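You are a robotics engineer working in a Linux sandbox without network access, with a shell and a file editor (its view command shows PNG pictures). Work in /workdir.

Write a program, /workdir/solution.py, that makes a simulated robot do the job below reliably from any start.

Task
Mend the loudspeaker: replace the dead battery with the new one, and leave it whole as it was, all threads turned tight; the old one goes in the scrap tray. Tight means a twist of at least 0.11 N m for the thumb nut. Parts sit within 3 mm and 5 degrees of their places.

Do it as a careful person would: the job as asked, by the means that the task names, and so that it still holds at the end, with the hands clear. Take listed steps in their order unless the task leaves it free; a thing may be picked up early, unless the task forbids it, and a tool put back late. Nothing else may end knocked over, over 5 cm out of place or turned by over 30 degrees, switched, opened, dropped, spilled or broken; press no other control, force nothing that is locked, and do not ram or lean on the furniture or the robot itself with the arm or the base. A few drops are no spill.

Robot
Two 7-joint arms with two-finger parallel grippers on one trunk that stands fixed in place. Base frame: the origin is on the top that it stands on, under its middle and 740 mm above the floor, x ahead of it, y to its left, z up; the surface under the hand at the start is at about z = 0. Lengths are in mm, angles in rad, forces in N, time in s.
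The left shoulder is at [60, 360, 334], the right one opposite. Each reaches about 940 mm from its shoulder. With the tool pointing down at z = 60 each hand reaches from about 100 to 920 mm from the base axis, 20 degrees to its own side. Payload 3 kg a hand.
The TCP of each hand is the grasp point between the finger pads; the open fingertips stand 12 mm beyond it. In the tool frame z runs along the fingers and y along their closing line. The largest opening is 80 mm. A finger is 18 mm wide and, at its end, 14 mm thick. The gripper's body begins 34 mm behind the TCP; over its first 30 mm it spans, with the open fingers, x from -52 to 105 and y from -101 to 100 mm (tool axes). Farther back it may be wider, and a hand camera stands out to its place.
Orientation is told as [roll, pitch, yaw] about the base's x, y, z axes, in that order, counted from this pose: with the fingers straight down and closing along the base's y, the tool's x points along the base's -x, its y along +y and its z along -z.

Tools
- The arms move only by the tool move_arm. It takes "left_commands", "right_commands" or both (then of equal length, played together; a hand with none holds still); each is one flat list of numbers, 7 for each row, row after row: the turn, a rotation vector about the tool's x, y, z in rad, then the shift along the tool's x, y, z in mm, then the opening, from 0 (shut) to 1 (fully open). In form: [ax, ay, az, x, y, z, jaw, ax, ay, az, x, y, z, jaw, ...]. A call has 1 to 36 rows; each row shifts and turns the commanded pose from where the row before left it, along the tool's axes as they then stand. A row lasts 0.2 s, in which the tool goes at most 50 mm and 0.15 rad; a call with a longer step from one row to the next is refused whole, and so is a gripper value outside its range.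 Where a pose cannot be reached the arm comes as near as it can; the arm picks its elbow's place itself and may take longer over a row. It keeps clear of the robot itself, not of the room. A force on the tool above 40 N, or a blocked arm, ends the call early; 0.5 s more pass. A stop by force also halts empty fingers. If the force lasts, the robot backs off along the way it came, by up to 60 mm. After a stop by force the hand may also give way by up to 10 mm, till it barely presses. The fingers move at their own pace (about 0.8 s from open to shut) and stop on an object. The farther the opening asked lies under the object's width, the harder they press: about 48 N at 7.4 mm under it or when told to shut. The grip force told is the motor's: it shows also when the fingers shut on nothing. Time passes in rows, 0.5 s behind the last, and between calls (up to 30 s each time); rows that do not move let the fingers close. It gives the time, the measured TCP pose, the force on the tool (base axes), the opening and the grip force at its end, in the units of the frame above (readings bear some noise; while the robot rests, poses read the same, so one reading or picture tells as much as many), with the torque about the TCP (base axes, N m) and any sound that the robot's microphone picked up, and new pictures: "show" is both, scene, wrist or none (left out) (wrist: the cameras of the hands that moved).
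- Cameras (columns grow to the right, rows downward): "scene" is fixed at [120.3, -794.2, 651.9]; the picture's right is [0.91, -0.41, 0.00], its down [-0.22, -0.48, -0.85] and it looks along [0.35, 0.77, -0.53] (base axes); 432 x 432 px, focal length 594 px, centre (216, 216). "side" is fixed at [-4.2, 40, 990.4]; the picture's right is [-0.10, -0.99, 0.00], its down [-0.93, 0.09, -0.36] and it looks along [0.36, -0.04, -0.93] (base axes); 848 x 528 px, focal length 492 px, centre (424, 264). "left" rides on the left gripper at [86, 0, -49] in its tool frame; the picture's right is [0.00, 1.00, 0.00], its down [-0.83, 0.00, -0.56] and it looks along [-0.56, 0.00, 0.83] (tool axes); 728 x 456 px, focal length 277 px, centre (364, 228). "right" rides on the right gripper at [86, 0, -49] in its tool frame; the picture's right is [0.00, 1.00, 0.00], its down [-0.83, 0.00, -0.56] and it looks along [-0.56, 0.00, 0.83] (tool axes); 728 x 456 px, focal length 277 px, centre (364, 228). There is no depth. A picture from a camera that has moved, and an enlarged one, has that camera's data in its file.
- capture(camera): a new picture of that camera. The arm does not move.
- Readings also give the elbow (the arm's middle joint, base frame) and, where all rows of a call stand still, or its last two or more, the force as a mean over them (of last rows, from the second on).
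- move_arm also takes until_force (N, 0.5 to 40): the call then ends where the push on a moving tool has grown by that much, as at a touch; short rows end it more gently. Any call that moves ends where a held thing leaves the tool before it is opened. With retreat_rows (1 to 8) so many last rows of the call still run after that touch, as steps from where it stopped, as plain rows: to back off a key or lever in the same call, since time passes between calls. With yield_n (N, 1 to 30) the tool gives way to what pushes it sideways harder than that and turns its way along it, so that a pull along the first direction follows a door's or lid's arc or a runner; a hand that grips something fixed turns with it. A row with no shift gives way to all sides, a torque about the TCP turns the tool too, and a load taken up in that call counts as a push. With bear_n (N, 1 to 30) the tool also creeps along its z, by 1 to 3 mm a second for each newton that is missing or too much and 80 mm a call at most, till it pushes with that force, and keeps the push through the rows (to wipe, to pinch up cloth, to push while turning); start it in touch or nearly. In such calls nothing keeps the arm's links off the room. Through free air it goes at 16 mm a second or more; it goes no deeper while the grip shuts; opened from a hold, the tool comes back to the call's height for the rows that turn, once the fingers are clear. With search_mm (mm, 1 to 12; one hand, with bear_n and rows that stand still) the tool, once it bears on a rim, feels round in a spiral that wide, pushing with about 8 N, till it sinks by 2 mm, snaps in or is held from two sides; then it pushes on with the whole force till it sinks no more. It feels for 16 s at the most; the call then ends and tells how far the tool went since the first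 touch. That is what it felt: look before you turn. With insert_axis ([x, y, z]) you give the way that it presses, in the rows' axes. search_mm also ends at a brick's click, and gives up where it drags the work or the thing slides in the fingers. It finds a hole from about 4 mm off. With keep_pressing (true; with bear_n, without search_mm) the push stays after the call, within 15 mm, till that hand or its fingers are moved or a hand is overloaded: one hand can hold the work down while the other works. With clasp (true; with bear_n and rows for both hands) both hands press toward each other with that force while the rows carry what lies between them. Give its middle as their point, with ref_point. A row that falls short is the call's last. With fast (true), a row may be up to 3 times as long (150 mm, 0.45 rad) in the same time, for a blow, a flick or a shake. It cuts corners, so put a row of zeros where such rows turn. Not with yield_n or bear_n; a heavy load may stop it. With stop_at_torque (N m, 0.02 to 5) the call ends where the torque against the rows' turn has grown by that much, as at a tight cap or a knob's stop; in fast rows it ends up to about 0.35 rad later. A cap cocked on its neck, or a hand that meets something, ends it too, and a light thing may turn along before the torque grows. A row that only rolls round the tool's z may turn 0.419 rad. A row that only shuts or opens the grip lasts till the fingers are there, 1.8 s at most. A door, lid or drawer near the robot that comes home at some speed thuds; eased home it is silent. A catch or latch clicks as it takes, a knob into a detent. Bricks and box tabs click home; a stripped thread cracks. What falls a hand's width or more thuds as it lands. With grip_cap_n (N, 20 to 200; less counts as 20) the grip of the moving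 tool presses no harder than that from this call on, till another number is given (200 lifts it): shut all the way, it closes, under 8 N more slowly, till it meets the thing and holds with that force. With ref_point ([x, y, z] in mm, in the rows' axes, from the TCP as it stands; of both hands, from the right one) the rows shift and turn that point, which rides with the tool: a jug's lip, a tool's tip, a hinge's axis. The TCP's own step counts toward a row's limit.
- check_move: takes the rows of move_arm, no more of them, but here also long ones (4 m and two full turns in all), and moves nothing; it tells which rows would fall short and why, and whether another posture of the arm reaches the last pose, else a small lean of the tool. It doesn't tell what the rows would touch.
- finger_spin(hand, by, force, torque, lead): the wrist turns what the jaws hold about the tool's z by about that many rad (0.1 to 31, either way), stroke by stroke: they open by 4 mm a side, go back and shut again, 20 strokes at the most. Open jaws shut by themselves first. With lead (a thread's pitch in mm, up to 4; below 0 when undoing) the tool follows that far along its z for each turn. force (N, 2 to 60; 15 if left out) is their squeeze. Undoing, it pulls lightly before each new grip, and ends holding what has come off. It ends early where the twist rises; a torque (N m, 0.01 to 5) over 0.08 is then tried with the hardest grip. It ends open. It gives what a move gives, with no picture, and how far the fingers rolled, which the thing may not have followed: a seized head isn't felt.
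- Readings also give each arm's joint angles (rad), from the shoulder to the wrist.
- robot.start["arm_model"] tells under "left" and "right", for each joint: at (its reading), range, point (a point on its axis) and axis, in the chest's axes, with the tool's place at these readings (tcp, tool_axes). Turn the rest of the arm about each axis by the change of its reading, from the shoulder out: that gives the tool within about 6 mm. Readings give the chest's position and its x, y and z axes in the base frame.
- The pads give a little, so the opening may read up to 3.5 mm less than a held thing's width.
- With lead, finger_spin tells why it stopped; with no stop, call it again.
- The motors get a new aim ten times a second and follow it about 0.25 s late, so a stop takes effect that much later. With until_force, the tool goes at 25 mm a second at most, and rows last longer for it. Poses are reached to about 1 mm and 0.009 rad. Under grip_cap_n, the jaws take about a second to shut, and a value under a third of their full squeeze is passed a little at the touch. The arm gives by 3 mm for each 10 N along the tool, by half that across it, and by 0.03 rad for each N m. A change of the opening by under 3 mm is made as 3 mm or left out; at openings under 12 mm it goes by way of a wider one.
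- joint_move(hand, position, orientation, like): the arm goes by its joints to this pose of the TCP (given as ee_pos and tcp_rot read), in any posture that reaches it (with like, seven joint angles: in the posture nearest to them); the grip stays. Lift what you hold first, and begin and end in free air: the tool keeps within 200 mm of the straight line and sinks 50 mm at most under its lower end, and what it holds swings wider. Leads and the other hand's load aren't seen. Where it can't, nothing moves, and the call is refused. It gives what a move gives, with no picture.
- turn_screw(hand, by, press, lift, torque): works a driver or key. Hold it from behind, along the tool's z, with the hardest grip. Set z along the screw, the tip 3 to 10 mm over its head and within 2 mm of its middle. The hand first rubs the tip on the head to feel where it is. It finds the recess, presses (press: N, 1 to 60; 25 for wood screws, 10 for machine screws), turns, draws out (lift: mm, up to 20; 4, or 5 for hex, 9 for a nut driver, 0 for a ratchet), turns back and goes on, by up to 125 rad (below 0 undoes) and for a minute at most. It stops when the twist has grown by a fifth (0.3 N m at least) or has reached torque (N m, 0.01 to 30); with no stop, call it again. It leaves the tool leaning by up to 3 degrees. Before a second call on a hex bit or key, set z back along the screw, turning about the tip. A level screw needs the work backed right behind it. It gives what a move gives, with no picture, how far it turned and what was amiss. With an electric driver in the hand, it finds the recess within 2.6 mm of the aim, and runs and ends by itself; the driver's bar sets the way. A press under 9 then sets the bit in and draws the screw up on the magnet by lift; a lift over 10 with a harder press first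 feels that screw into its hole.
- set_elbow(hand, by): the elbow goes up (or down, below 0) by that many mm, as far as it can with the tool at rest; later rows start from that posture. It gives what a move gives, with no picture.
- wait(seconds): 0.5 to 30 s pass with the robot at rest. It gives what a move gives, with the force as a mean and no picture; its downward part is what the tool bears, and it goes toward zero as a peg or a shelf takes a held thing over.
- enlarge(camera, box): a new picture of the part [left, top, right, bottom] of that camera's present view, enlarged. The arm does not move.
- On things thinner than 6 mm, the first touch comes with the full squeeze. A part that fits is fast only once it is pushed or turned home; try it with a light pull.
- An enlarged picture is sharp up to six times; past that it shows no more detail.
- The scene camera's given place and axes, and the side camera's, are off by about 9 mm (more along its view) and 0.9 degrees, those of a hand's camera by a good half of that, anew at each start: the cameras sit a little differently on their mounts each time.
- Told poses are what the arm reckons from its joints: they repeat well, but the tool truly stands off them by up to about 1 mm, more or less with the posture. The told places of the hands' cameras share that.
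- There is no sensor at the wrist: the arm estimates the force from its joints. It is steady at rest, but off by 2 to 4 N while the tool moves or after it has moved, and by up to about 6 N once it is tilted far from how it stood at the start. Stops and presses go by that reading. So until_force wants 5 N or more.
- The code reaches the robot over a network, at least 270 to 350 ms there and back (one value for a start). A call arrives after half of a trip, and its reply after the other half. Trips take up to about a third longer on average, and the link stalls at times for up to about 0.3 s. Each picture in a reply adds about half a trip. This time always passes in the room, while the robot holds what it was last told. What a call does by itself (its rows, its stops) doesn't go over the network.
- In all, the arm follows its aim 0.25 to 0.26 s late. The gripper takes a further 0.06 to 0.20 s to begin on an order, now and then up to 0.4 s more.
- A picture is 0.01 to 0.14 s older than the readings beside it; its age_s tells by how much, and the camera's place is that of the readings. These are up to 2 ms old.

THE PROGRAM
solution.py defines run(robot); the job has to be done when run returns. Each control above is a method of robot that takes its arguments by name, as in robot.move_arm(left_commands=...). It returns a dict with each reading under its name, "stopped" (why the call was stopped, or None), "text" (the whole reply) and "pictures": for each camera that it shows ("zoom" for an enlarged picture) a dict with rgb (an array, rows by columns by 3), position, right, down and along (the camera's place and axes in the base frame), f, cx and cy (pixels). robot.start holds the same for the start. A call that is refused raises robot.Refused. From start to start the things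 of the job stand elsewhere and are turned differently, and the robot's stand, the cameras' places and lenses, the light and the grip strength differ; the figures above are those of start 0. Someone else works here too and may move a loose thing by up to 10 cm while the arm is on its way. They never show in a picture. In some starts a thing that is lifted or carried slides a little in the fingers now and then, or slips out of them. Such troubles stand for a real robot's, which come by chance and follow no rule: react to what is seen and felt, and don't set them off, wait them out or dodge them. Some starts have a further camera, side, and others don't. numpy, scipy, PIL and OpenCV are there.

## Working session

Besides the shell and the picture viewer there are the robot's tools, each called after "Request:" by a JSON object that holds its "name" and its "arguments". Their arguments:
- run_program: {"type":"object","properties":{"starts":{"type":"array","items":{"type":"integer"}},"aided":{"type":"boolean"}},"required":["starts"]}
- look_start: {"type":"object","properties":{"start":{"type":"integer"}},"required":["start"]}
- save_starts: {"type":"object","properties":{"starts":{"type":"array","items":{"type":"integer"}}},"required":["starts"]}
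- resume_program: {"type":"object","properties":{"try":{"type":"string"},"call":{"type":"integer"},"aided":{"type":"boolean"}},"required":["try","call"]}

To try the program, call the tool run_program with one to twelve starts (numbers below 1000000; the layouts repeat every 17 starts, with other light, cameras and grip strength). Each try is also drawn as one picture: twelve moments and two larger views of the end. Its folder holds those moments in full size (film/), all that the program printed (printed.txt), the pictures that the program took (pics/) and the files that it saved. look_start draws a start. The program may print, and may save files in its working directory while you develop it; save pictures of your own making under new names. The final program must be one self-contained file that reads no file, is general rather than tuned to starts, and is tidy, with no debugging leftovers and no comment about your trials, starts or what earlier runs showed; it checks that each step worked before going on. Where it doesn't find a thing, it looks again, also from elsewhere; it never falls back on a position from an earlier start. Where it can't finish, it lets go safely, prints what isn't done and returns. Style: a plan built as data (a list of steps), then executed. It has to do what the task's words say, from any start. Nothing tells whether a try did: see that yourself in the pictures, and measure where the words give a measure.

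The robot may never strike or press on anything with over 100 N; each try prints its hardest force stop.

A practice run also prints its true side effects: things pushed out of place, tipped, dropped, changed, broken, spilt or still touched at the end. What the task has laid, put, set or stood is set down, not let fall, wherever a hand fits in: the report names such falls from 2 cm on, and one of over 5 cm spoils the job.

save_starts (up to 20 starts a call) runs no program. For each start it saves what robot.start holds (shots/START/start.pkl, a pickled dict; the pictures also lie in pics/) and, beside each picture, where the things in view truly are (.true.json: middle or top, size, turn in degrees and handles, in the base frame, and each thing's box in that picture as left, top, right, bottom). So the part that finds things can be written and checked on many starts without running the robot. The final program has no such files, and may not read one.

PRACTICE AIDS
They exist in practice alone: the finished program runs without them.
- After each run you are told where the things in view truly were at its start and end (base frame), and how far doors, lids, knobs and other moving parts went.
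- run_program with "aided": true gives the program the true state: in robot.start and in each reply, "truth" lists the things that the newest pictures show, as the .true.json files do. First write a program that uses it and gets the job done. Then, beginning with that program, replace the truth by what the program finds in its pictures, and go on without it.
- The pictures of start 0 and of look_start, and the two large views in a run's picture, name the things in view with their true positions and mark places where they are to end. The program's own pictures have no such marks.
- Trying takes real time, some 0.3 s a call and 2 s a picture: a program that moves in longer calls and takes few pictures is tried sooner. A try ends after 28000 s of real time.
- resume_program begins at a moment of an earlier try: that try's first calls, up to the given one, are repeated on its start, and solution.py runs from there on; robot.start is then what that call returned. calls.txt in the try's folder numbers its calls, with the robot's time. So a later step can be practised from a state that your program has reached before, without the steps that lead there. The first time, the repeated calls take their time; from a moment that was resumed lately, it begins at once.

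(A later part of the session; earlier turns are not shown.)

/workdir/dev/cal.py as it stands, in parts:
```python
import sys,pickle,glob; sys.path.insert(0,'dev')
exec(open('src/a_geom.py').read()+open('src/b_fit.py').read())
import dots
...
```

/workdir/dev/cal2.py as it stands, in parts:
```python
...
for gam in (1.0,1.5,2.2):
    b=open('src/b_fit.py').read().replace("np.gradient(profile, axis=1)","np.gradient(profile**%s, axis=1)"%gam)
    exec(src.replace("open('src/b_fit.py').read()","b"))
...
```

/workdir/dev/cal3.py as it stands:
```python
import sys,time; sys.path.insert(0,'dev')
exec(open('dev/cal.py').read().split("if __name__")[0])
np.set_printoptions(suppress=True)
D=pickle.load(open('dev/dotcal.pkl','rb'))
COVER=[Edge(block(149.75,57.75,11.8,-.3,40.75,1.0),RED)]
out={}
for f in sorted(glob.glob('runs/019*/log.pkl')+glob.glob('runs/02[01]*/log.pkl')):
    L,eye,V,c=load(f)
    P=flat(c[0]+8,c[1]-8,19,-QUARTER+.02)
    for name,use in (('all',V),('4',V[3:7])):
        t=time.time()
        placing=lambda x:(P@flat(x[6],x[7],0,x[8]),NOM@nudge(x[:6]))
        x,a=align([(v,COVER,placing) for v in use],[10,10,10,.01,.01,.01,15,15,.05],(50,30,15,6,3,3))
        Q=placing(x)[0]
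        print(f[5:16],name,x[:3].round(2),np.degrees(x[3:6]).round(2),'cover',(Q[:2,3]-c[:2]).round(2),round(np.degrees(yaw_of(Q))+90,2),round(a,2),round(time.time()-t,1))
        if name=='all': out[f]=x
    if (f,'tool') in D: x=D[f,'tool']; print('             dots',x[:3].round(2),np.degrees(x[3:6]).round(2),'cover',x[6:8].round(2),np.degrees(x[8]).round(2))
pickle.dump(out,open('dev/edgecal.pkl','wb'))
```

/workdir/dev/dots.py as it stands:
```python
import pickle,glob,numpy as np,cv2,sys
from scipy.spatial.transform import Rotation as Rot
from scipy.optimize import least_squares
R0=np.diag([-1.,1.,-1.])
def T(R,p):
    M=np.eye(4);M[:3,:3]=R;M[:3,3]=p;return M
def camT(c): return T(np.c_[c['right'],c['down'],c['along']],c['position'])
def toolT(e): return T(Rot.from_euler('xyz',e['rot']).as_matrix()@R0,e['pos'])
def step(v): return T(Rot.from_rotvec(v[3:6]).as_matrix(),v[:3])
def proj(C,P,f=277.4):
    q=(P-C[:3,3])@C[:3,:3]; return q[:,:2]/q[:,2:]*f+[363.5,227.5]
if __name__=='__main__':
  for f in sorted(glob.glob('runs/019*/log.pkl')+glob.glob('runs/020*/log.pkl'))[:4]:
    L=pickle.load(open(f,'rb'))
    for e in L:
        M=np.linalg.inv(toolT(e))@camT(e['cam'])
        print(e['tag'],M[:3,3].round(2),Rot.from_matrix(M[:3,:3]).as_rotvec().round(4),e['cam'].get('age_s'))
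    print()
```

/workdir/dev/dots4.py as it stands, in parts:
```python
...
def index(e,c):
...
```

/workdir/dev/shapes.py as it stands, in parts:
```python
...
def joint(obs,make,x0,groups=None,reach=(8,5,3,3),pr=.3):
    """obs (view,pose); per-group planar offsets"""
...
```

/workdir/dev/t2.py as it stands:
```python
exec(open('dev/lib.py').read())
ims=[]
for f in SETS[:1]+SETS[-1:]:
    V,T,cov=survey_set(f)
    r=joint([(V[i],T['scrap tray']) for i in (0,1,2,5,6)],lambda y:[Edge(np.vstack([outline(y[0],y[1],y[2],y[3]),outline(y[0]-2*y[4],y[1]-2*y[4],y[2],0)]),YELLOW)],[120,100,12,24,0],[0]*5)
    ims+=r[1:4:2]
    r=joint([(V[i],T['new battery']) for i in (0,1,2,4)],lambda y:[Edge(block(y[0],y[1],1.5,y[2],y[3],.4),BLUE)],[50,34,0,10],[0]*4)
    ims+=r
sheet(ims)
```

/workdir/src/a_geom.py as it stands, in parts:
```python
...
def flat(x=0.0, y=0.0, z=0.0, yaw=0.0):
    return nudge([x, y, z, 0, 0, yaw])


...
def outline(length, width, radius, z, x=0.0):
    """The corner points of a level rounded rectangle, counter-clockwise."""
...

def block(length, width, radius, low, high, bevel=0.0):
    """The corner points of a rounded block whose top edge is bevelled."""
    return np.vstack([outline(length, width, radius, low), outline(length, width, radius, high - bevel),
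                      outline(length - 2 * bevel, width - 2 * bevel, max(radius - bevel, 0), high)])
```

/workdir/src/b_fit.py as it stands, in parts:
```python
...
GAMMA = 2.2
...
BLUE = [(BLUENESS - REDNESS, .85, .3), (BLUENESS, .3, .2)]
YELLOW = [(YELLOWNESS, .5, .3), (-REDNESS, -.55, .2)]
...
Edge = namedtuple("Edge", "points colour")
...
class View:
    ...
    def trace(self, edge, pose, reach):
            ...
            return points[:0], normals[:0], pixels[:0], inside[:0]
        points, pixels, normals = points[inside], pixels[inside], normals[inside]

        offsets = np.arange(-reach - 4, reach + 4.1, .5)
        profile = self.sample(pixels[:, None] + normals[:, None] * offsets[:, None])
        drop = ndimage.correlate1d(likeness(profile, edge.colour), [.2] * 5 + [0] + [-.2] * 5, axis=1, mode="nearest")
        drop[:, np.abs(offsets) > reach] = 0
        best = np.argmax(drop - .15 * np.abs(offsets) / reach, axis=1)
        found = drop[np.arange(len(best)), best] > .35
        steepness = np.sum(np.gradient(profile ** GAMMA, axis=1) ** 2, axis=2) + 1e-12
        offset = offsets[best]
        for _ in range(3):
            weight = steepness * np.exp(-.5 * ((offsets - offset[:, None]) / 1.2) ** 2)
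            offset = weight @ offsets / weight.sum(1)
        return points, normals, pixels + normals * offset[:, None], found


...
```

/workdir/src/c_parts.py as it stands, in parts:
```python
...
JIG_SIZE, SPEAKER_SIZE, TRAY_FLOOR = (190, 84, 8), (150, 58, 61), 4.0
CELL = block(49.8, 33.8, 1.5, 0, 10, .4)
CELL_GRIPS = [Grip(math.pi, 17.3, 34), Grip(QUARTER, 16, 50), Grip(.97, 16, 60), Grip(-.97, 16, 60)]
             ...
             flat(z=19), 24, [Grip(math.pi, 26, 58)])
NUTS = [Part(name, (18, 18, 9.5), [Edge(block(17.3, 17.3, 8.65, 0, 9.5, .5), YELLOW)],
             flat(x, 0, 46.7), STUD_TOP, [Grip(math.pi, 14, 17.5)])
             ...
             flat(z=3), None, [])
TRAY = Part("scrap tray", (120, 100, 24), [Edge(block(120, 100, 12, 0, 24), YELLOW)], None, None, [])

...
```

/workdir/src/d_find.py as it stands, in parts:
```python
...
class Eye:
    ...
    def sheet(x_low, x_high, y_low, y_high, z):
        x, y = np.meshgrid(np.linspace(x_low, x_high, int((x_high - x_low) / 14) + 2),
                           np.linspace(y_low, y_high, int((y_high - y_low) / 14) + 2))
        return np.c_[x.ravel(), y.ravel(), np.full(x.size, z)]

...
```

View /workdir/v/a.png

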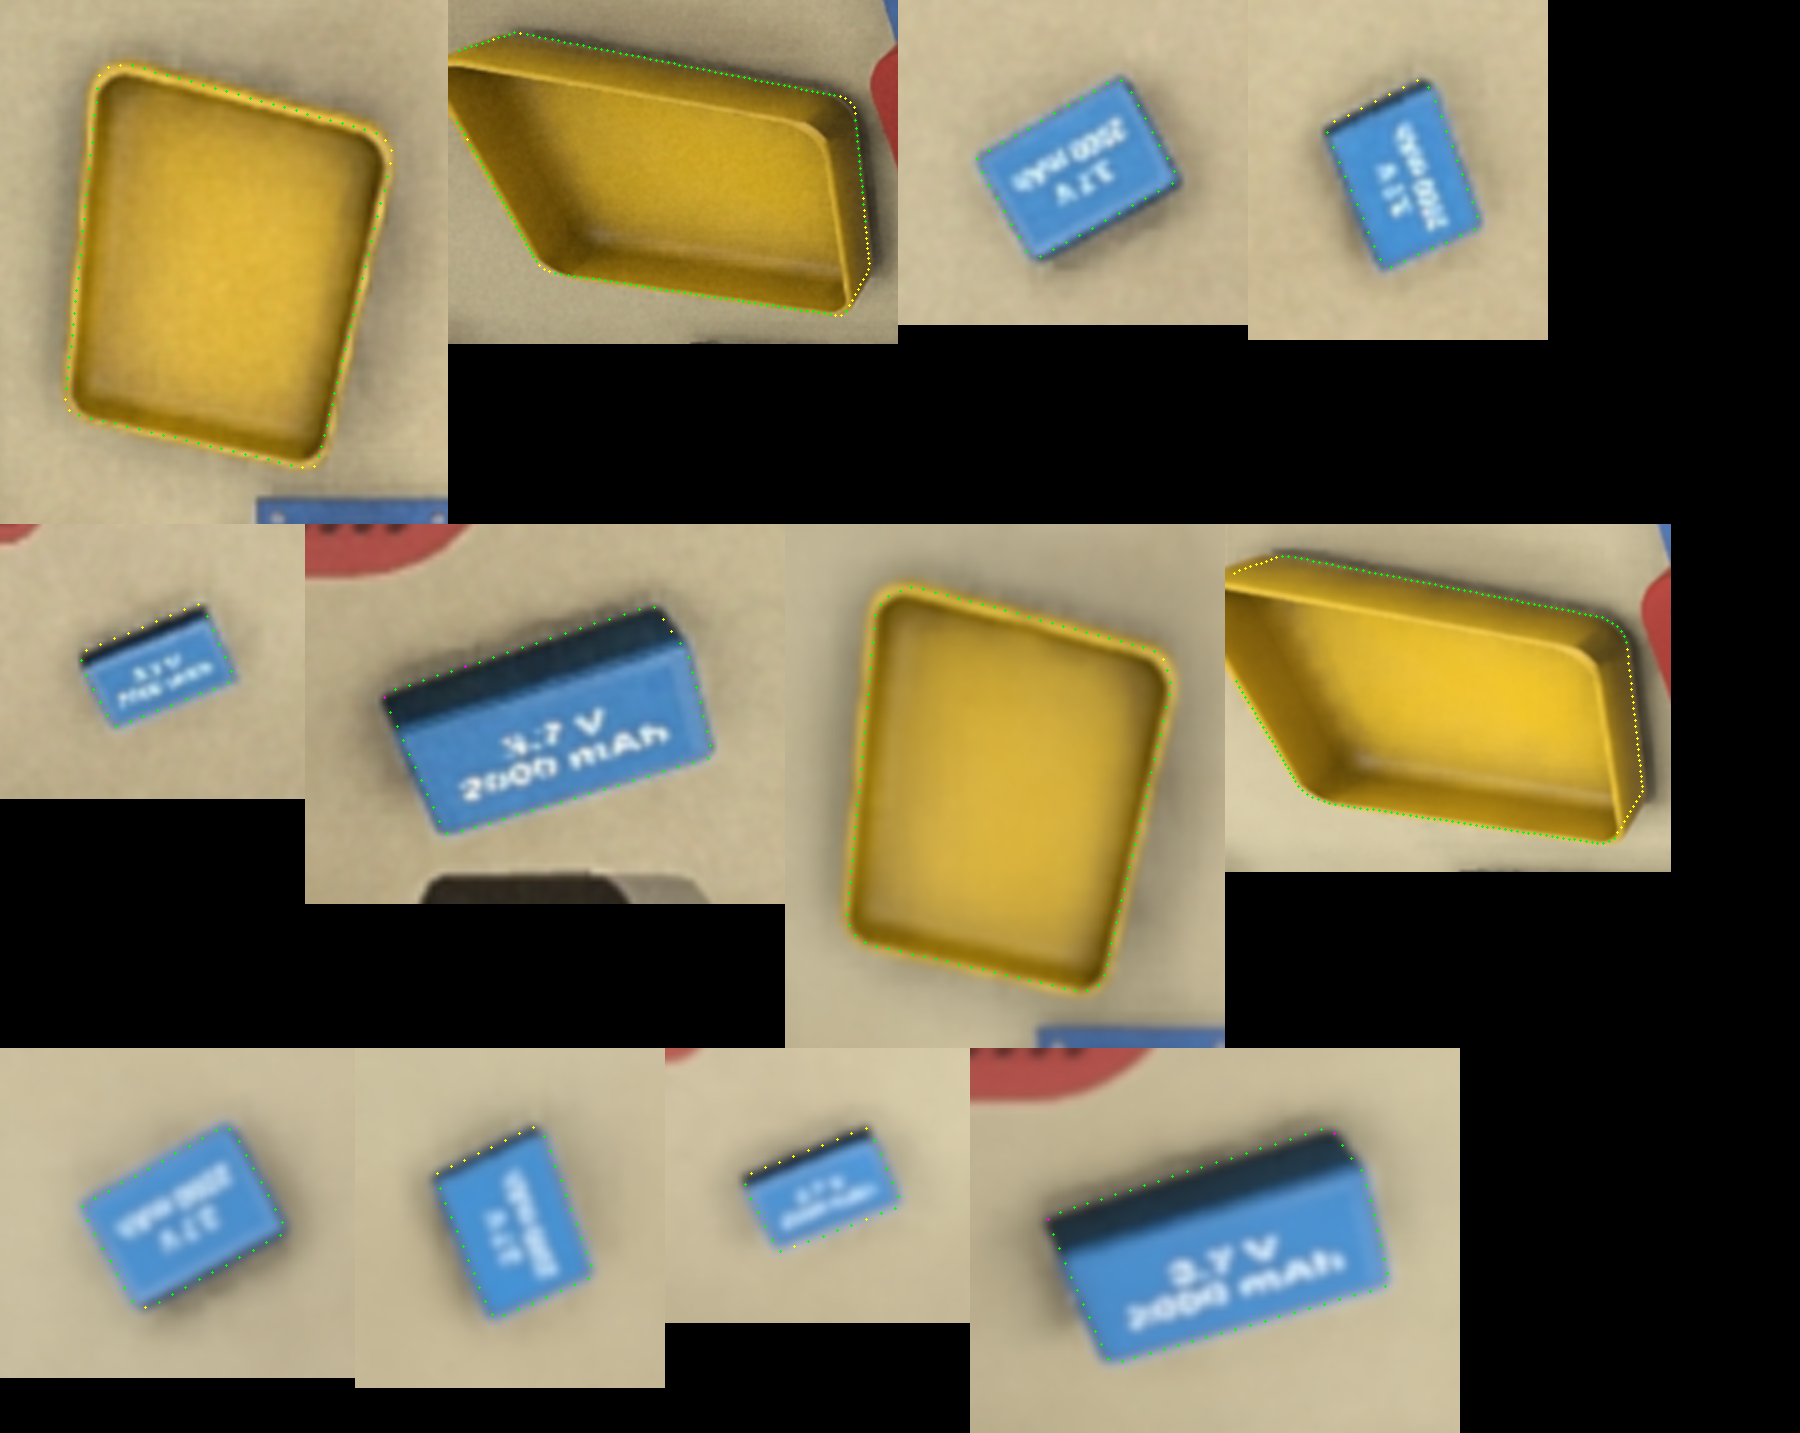

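```bash
cd /workdir; python - <<'EOF'
s=open('src/b_fit.py').read()
s=s.replace("""        found = drop[np.arange(len(best)), best] > .35
        steepness = np.sum(np.gradient(profile ** GAMMA, axis=1) ** 2, axis=2) + 1e-12
""","""        rows, light = np.arange(len(best)), profile ** GAMMA
        found = drop[rows, best] > .35
        change = light[rows, np.minimum(best + 4, len(offsets) - 1)] - light[rows, np.maximum(best - 3, 0)]
        steepness = np.maximum(np.einsum("nsc,nc->ns", np.gradient(light, axis=1), change), 1e-7) ** 2
""")
open('src/b_fit.py','w').write(s)
EOF
python dev/t2.py; sed -i 's/^COVER=.*/COVER=[Edge(block(149.75,57.75,11.8,-.3,40.75,1.0),RED)]/' dev/cal3.py; python dev/cal3.py | grep -E "all|dots" | head -12; cat > dev/t3.py <<'EOF'
exec(open('dev/lib.py').read())
def oldset():
    g={}; exec(open('dev/old.py').read().rsplit("if __name__",1)[0],g); return g['old']
old=oldset()
ims=joint([(old(14,141),flat(317,30,18,-QUARTER)),(old(14,133),flat(201,-104,0,np.radians(-62))),(old(14,135),flat(201,-104,0,np.radians(-62)))],lambda y:[Edge(block(y[0],y[1],y[4],y[2],y[3],.4),BLUE)],[50,34,0,10,1.5],[0,1,2])
ims+=joint([(old(9,34),flat(318,-28,47)),(old(9,34),flat(318,88,47)),(old(9,35),flat(318,-28,47)),(old(9,35),flat(318,88,47))],lambda y:[Edge(block(y[0],y[0],y[0]/2,y[1],y[2],y[3]),YELLOW)],[17.5,0,9.5,.5],[0,1,0,1])
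sheet(ims,'v/b.png')
EOF
python dev/t3.py
```

```text
shape [114.83  93.66   3.12  24.16   0.27] off [[-0.2, -0.3, 0.5]] med 0.32 in 0.81
shape [47.98 31.08 -1.18  9.88] off [[0.7, -0.3, -0.0]] med 0.15 in 0.91
shape [119.24  97.86   8.24  22.06   1.59] off [[-0.3, -1.0, 0.0]] med 0.49 in 0.71
shape [48.14 31.89 -1.17  9.26] off [[0.4, -0.4, -1.0]] med 0.3 in 0.82
019_start17 all [0.06 0.15 7.02] [ 0.12 -0.29  0.02] cover [-0.14  0.15] 0.04 0.96 0.1
             dots [-0.17 -0.05  7.28] [ 0.07 -0.19 -0.01] cover [-0.12  0.2 ] 0.08
020_start18 all [ 1.3  -5.6  10.15] [ 0.12 -0.34  0.1 ] cover [-0.14 -0.79] -0.14 0.97 0.1
             dots [ 1.35 -5.59 10.36] [ 0.15 -0.36  0.11] cover [-0.12 -0.75] -0.16
020_start22 all [-2.09 -2.62 -8.13] [-0.15 -0.22  0.16] cover [-0.23  0.35] -0.02 0.97 0.1
             dots [-1.86 -2.69 -8.12] [-0.14 -0.3   0.16] cover [-0.26  0.39] -0.02
020_start25 all [ 0.17 -4.68  3.17] [ 0.1   0.38 -0.08] cover [-0.63 -0.15] 0.01 0.97 0.1
             dots [ 0.06 -6.17  3.47] [-0.47  0.41 -0.08] cover [-0.58 -0.17] 0.03
020_start26 all [2.58 6.36 5.86] [-0.71 -0.07  0.  ] cover [-0.31 -0.02] 0.08 0.95 0.1
             dots [2.76 6.32 5.85] [-0.71 -0.15  0.03] cover [-0.28  0.03] 0.02
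020_start27 all [ 0.83 -0.71  0.44] [ 0.1  -0.54  0.48] cover [-0.    0.44] -0.11 0.96 0.1
             dots [ 1.22 -0.5   0.48] [ 0.22 -0.7   0.51] cover [-0.01  0.39] -0.19
shape [49.22 33.03  1.65 10.37  1.46] off [[0.3, 0.2, 1.0], [0.6, 0.1, 0.1], [0.9, -0.5, 0.6]] med 0.3 in 0.88
shape [17.61 -0.03  9.45  0.61] off [[-0.1, 0.6, 0.1], [-0.0, 0.2, -0.4]] med 0.26 in 0.81
```

View /workdir/v/b.png

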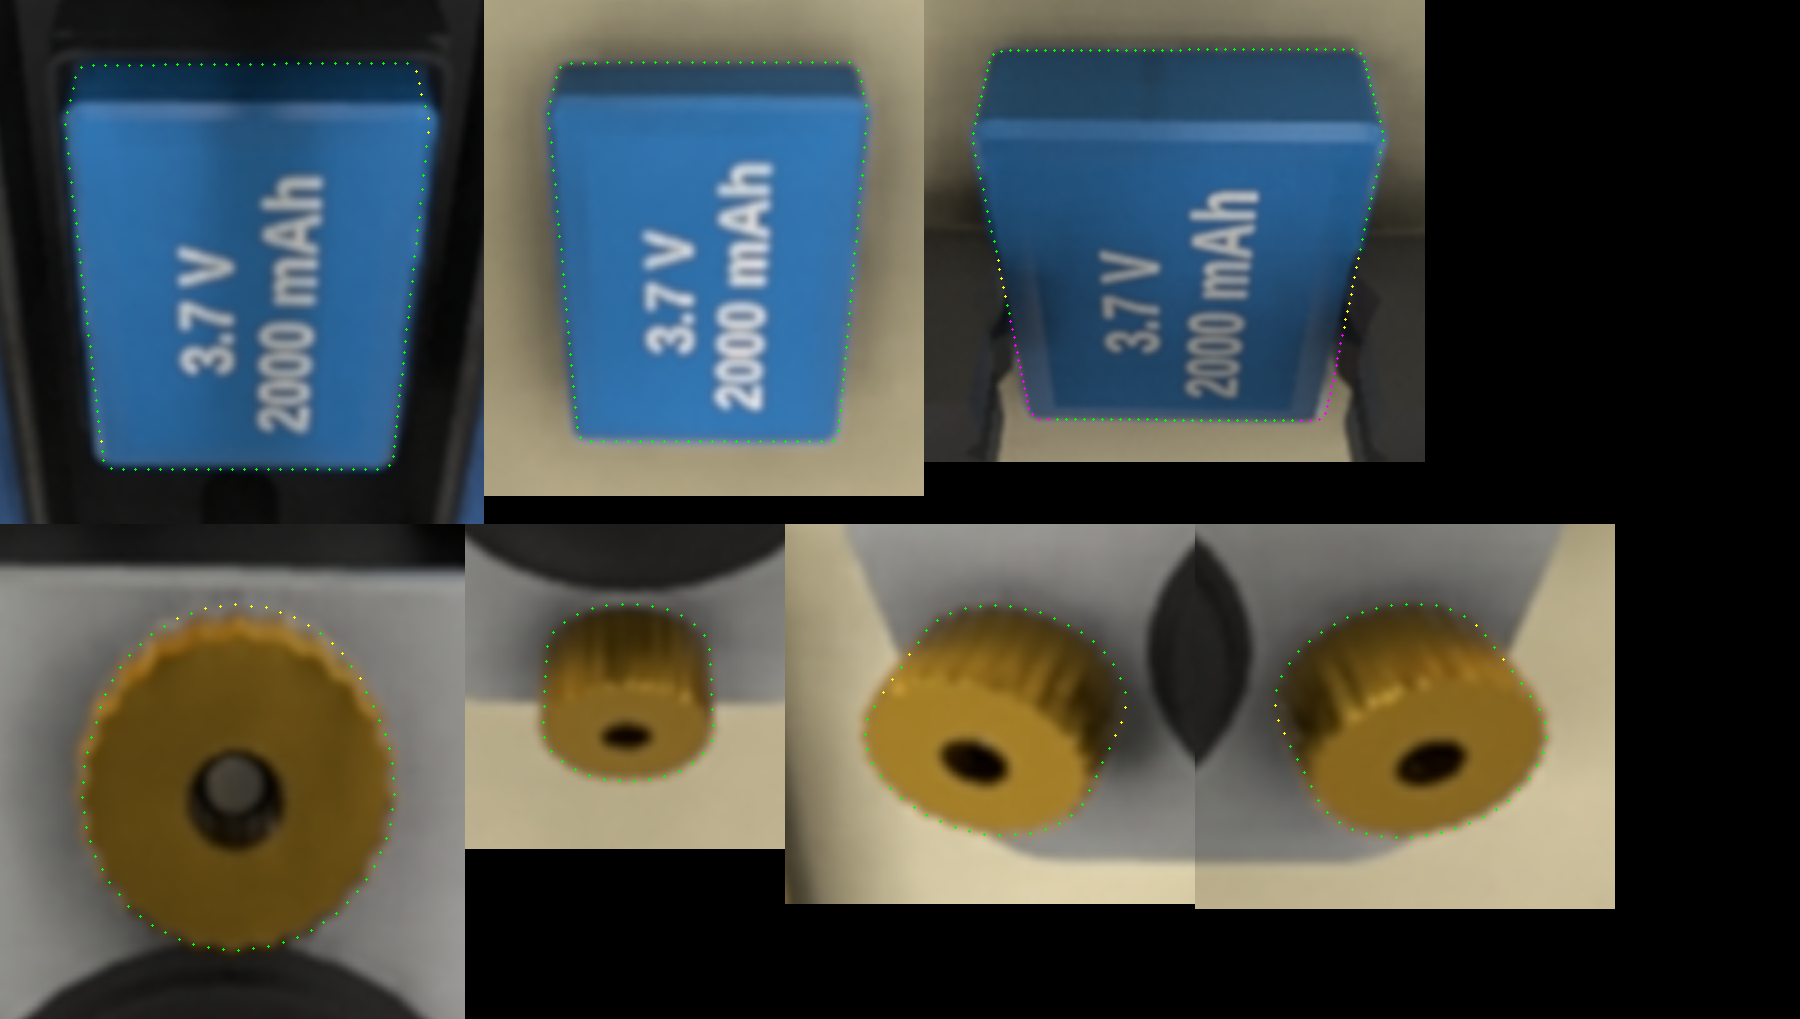

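```bash
cd /workdir; python - <<'EOF'
s=open('src/a_geom.py').read()
a=s.index('def block'); 
s=s[:a]+'''def block(length, width, radius, low, high, bevel=0.0, foot_bevel=0.0):
    """The corner points of a rounded block whose top and bottom edges may be bevelled."""
    layers = [(foot_bevel, low), (0, low + foot_bevel), (0, high - bevel), (bevel, high)]
    return np.vstack([outline(length - 2 * inset, width - 2 * inset, max(radius - inset, 0), z) for inset, z in layers])


'''
open('src/a_geom.py','w').write(s)
s=open('src/c_parts.py').read()
s=s.replace("block(49.8, 33.8, 1.5, 0, 10, .4)","block(49.6, 33.4, 1.5, 0, 10, 1, 1)")
s=s.replace("[Edge(block(17.3, 17.3, 8.65, 0, 9.5, .5), YELLOW)]","[Edge(block(17.6, 17.6, 8.8, 0, 9.5, .6, .6), YELLOW)]")
s=s.replace("block(120, 100, 12, 0, 24)","block(117, 97, 8, 0, 24)")
open('src/c_parts.py','w').write(s)
EOF
sed -i 's/^np.set_printoptions.*/np.set_printoptions(suppress=True,linewidth=160,legacy="1.25")/' dev/t_find.py; python dev/t_find.py
```

```text
019_start17 cover [([-2.8, 1.2], -0.0)] 0.25 bat [([-1.7, 2.1], 0.9)] tray [([1.5, 0.2], 0.2)] false [0, 0, 0, 4, 0, 0, 0, 0] label [0.76, 0.48]
020_start18 cover [([-0.3, 8.4], 0.1)] 0.27 bat [] tray [([1.7, -0.6], -0.1)] false [0, 0, 0, 1, 0, 0, 0, 0] label [0.72, -0.0]Traceback (most recent call last):
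  File "/workdir/dev/t_find.py", line 20, in <module>
    known=[(levelled(cov,0),JIG_SIZE),(levelled(cov,0),SPEAKER_SIZE),(b[0],NEW_CELL.size),(tr[0],TRAY.size)]
                                                                      ~^^^
IndexError: list index out of range
```

```bash
cd /workdir; ls; ls src dev; wc -l src/* dev/*; cat src/a_geom.py src/b_fit.py
```

```text
dev
lst.py
pics
runs
shots
solution.py
src
start0
v
dev:
base.py
cal.py
cal2.py
cal3.py
chroma.py
dotcal.pkl
dotcal0.pkl
dots.py
dots2.py
dots3.py
dots4.py
edgecal.pkl
grid.py
lib.py
old.py
shapes.py
t2.py
t3.py
t_find.py

src:
a_geom.py
b_fit.py
c_parts.py
d_find.py
   93 src/a_geom.py
  136 src/b_fit.py
   39 src/c_parts.py
  167 src/d_find.py
   41 dev/base.py
   46 dev/cal.py
   14 dev/cal2.py
   18 dev/cal3.py
   16 dev/chroma.py
    4 dev/dotcal.pkl
    0 dev/dotcal0.pkl
   18 dev/dots.py
   28 dev/dots2.py
   44 dev/dots3.py
   44 dev/dots4.py
    2 dev/edgecal.pkl
   16 dev/grid.py
   18 dev/lib.py
   24 dev/old.py
   46 dev/shapes.py
    9 dev/t2.py
    7 dev/t3.py
   27 dev/t_find.py
  857 total
"""Replace the loudspeaker's dead battery with the right arm and its hand camera."""
import math
from collections import namedtuple

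import cv2
import numpy as np
from scipy import ndimage
from scipy.optimize import least_squares
from scipy.spatial.transform import Rotation

QUARTER = math.pi / 2
FINGERS_DOWN = np.diag([-1.0, 1.0, -1.0, 1.0])


class Unfinished(Exception):
    """The job cannot be taken any further."""


# ---------------------------------------------------------------- poses (4 x 4, mm)

def frame(rotation, position):
    result = np.eye(4)
    result[:3, :3], result[:3, 3] = rotation, position
    return result


def nudge(step):
    """The pose that shifts by step[:3] and turns by the rotation vector step[3:]."""
    return frame(cv2.Rodrigues(np.array(step[3:6], float))[0], step[:3])


def flat(x=0.0, y=0.0, z=0.0, yaw=0.0):
    return nudge([x, y, z, 0, 0, yaw])


def hand_pose(x, y, z, yaw, pitch=0.0):
    """Fingers down; a positive pitch lifts the side opposite the camera."""
    return flat(x, y, z, yaw) @ nudge([0, 0, 0, 0, pitch, 0]) @ FINGERS_DOWN


def inverse(pose):
    return frame(pose[:3, :3].T, -pose[:3, :3].T @ pose[:3, 3])


def carry(pose, points):
    return points @ pose[:3, :3].T + pose[:3, 3]


def raised(pose, height):
    return flat(z=height) @ pose


def wrap(angle, period=2 * math.pi):
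    return (angle + period / 2) % period - period / 2


def yaw_of(pose):
    return math.atan2(pose[1, 0], pose[0, 0])


def tilt_of(pose):
    return math.acos(np.clip(pose[2, 2], -1, 1))


def levelled(pose, z):
    return flat(pose[0, 3], pose[1, 3], z, yaw_of(pose))


def apart(one, other):
    """The level distance between two poses."""
    return float(np.linalg.norm(one[:2, 3] - other[:2, 3]))


def outline(length, width, radius, z, x=0.0):
    """The corner points of a level rounded rectangle, counter-clockwise."""
    points = []
    for corner, (sx, sy) in enumerate([(1, 1), (-1, 1), (-1, -1), (1, -1)]):
        for angle in np.linspace(0, QUARTER, 9) + corner * QUARTER:
            points.append([x + sx * (length / 2 - radius) + radius * math.cos(angle),
                           sy * (width / 2 - radius) + radius * math.sin(angle), z])
    return np.array(points)


def circle(diameter, z, x=0.0):
    return outline(diameter, diameter, diameter / 2, z, x)


def block(length, width, radius, low, high, bevel=0.0, foot_bevel=0.0):
    """The corner points of a rounded block whose top and bottom edges may be bevelled."""
    layers = [(foot_bevel, low), (0, low + foot_bevel), (0, high - bevel), (bevel, high)]
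    return np.vstack([outline(length - 2 * inset, width - 2 * inset, max(radius - inset, 0), z) for inset, z in layers])


# ---------------------------------------------------------------- pictures

GAMMA = 2.2

# A colour is a list of soft limits (weights of log red, green and blue; threshold; softness),
# in a picture that is scaled so that the table top is neutral.
REDNESS, YELLOWNESS, BLUENESS, BRIGHTNESS = np.array([[1, -1, 0], [.5, .5, -1], [0, -1, 1], [1 / 3] * 3])
RED = [(REDNESS, .55, .25)]
GREEN = [(-REDNESS, .4, .2), (-BLUENESS, -.15, .2)]
BLUE = [(BLUENESS - REDNESS, .85, .3), (BLUENESS, .3, .2)]
YELLOW = [(YELLOWNESS, .5, .3), (-REDNESS, -.55, .2)]
BLACK = [(-BRIGHTNESS, .85, .3), (REDNESS, -.35, .2), (-REDNESS, -.35, .2)]
GREY = [(-YELLOWNESS, .13, .08), (YELLOWNESS, -.55, .15), (BRIGHTNESS, -.95, .25), (REDNESS, -.3, .15)]

# An edge is the convex outline of some points as a camera sees it, with a colour on its inner side.
Edge = namedtuple("Edge", "points colour")


def likeness(scaled, colour):
    """How much each pixel has the colour, from 0 to 1."""
    logs = np.log(scaled)
    return np.clip(np.min([.5 + (logs @ weights - level) / (2 * soft) for weights, level, soft in colour], 0), 0, 1)


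class View:
    """A picture of the hand camera, and the pose of the tool when it was taken."""

    def __init__(self, picture, tool, eye):
        self.tool, self.eye = tool, eye
        self.focal, self.centre = picture["f"], np.array([picture["cx"], picture["cy"]]) - .5
        light = ((picture["rgb"] + 8.0) / (eye.table_colour + 8)).astype(np.float32) ** GAMMA
        self.scaled = cv2.GaussianBlur(light, (0, 0), .6) ** (1 / GAMMA)
        self.size = np.array(self.scaled.shape[1::-1])

    @property
    def camera(self):
        return self.tool @ self.eye.mount

    def project(self, points, camera=None):
        seen = carry(inverse(self.camera if camera is None else camera), points)
        return seen[:, :2] / np.maximum(seen[:, 2:], 5) * self.focal + self.centre

    def on_level(self, pixels, z):
        """Where the rays through these pixels meet the height z."""
        camera = self.camera
        rays = np.c_[(np.asarray(pixels, float) - self.centre) / self.focal, np.ones(len(pixels))] @ camera[:3, :3].T
        return camera[:3, 3] + rays * ((z - camera[2, 3]) / np.minimum(rays[:, 2], -.05))[:, None]

    def shows(self, pixels, border=0):
        return np.all((pixels >= border) & (pixels <= self.size - 1 - border), axis=-1)

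    def sample(self, pixels):
        return cv2.remap(self.scaled, pixels.astype(np.float32), None, cv2.INTER_LINEAR,
                         borderMode=cv2.BORDER_REPLICATE)

    def silhouette(self, points, margin=0):
        mask = np.zeros(self.scaled.shape[:2], np.uint8)
        hull = cv2.convexHull(np.clip(self.project(points), -5000, 5000).round().astype(np.int32))
        cv2.fillConvexPoly(mask, hull, 1)
        if margin:
            cv2.polylines(mask, [hull], True, 1, 2 * margin)
        return mask > 0

    def trace(self, edge, pose, reach):
        """Model points along an edge, with the picture's nearest matching edge points.

        Gives the model points, the edge's normals, the pixels found, and which were found."""
        corners = self.project(carry(pose, edge.points))
        order = cv2.convexHull(corners.astype(np.float32), returnPoints=False).ravel()
        sides = corners[np.roll(order, -1)] - corners[order]
        lengths = np.linalg.norm(sides, axis=1) + 1e-9
        ends = np.cumsum(lengths)
        along = (np.arange(count := int(np.clip(ends[-1] / 3, 24, 240))) + .5) * ends[-1] / count
        side = np.searchsorted(ends, along)
        share = ((ends[side] - along) / lengths[side])[:, None]
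        points = edge.points[order[side]] * share + edge.points[np.roll(order, -1)[side]] * (1 - share)
        pixels = self.project(carry(pose, points))
        normals = (sides / lengths[:, None])[side][:, ::-1] * [1, -1]
        inside = self.shows(pixels, 4)
        if not inside.any():
            return points[:0], normals[:0], pixels[:0], inside[:0]
        points, pixels, normals = points[inside], pixels[inside], normals[inside]

        offsets = np.arange(-reach - 4, reach + 4.1, .5)
        profile = self.sample(pixels[:, None] + normals[:, None] * offsets[:, None])
        drop = ndimage.correlate1d(likeness(profile, edge.colour), [.2] * 5 + [0] + [-.2] * 5, axis=1, mode="nearest")
        drop[:, np.abs(offsets) > reach] = 0
        best = np.argmax(drop - .15 * np.abs(offsets) / reach, axis=1)
        rows, light = np.arange(len(best)), profile ** GAMMA
        found = drop[rows, best] > .35
        change = light[rows, np.minimum(best + 4, len(offsets) - 1)] - light[rows, np.maximum(best - 3, 0)]
        steepness = np.maximum(np.einsum("nsc,nc->ns", np.gradient(light, axis=1), change), 1e-7) ** 2
        offset = offsets[best]
        for _ in range(3):
            weight = steepness * np.exp(-.5 * ((offsets - offset[:, None]) / 1.2) ** 2)
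            offset = weight @ offsets / weight.sum(1)
        return points, normals, pixels + normals * offset[:, None], found


def align(sightings, spread, reaches):
    """Finds the parameters that lay model edges on the pictures' edges.

    A sighting is (view, edges, placing); placing(parameters) gives the part's pose and the camera's mount.
    spread is how far each parameter may lie from zero. Gives the parameters and the share of the edges
    in view that agree with the pictures."""
    spread = np.array(spread, float)
    values, agreement = np.zeros(len(spread)), 0.0
    for reach in reaches:
        matches, total = [], 0
        for view, edges, placing in sightings:
            pose, mount = placing(values)
            as_seen = view.camera @ inverse(view.tool @ mount) @ pose
            points, normals, pixels, found = map(np.concatenate, zip(*[view.trace(e, as_seen, reach) for e in edges]))
            matches.append((view, placing, points[found], normals[found], pixels[found]))
            total += len(found)

        def misses(trial):
            result = []
            for view, placing, points, normals, pixels in matches:
                pose, mount = placing(trial)
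                result.append(np.sum((view.project(carry(pose, points), view.tool @ mount) - pixels) * normals, 1))
            return np.concatenate(result)

        if len(misses(values)) < 12:
            return values, 0.0
        tolerance = max(.5, reach / 6)
        for turn in range(5):
            miss = misses(values)
            slope = np.array([misses(values + d) - miss for d in np.diag(spread) * 1e-3]).T * 1e3
            weight = 1 / (1 + (miss / (tolerance * (3 if turn == 0 else 1))) ** 2) / (2 * tolerance) ** 2
            values = values - spread * np.linalg.solve(slope.T * weight @ slope + np.eye(len(spread)),
                                                       slope.T * weight @ miss + values / spread)
        agreement = np.sum(np.abs(misses(values)) < 1.3) / max(total, 40)
    return values, float(agreement)
```

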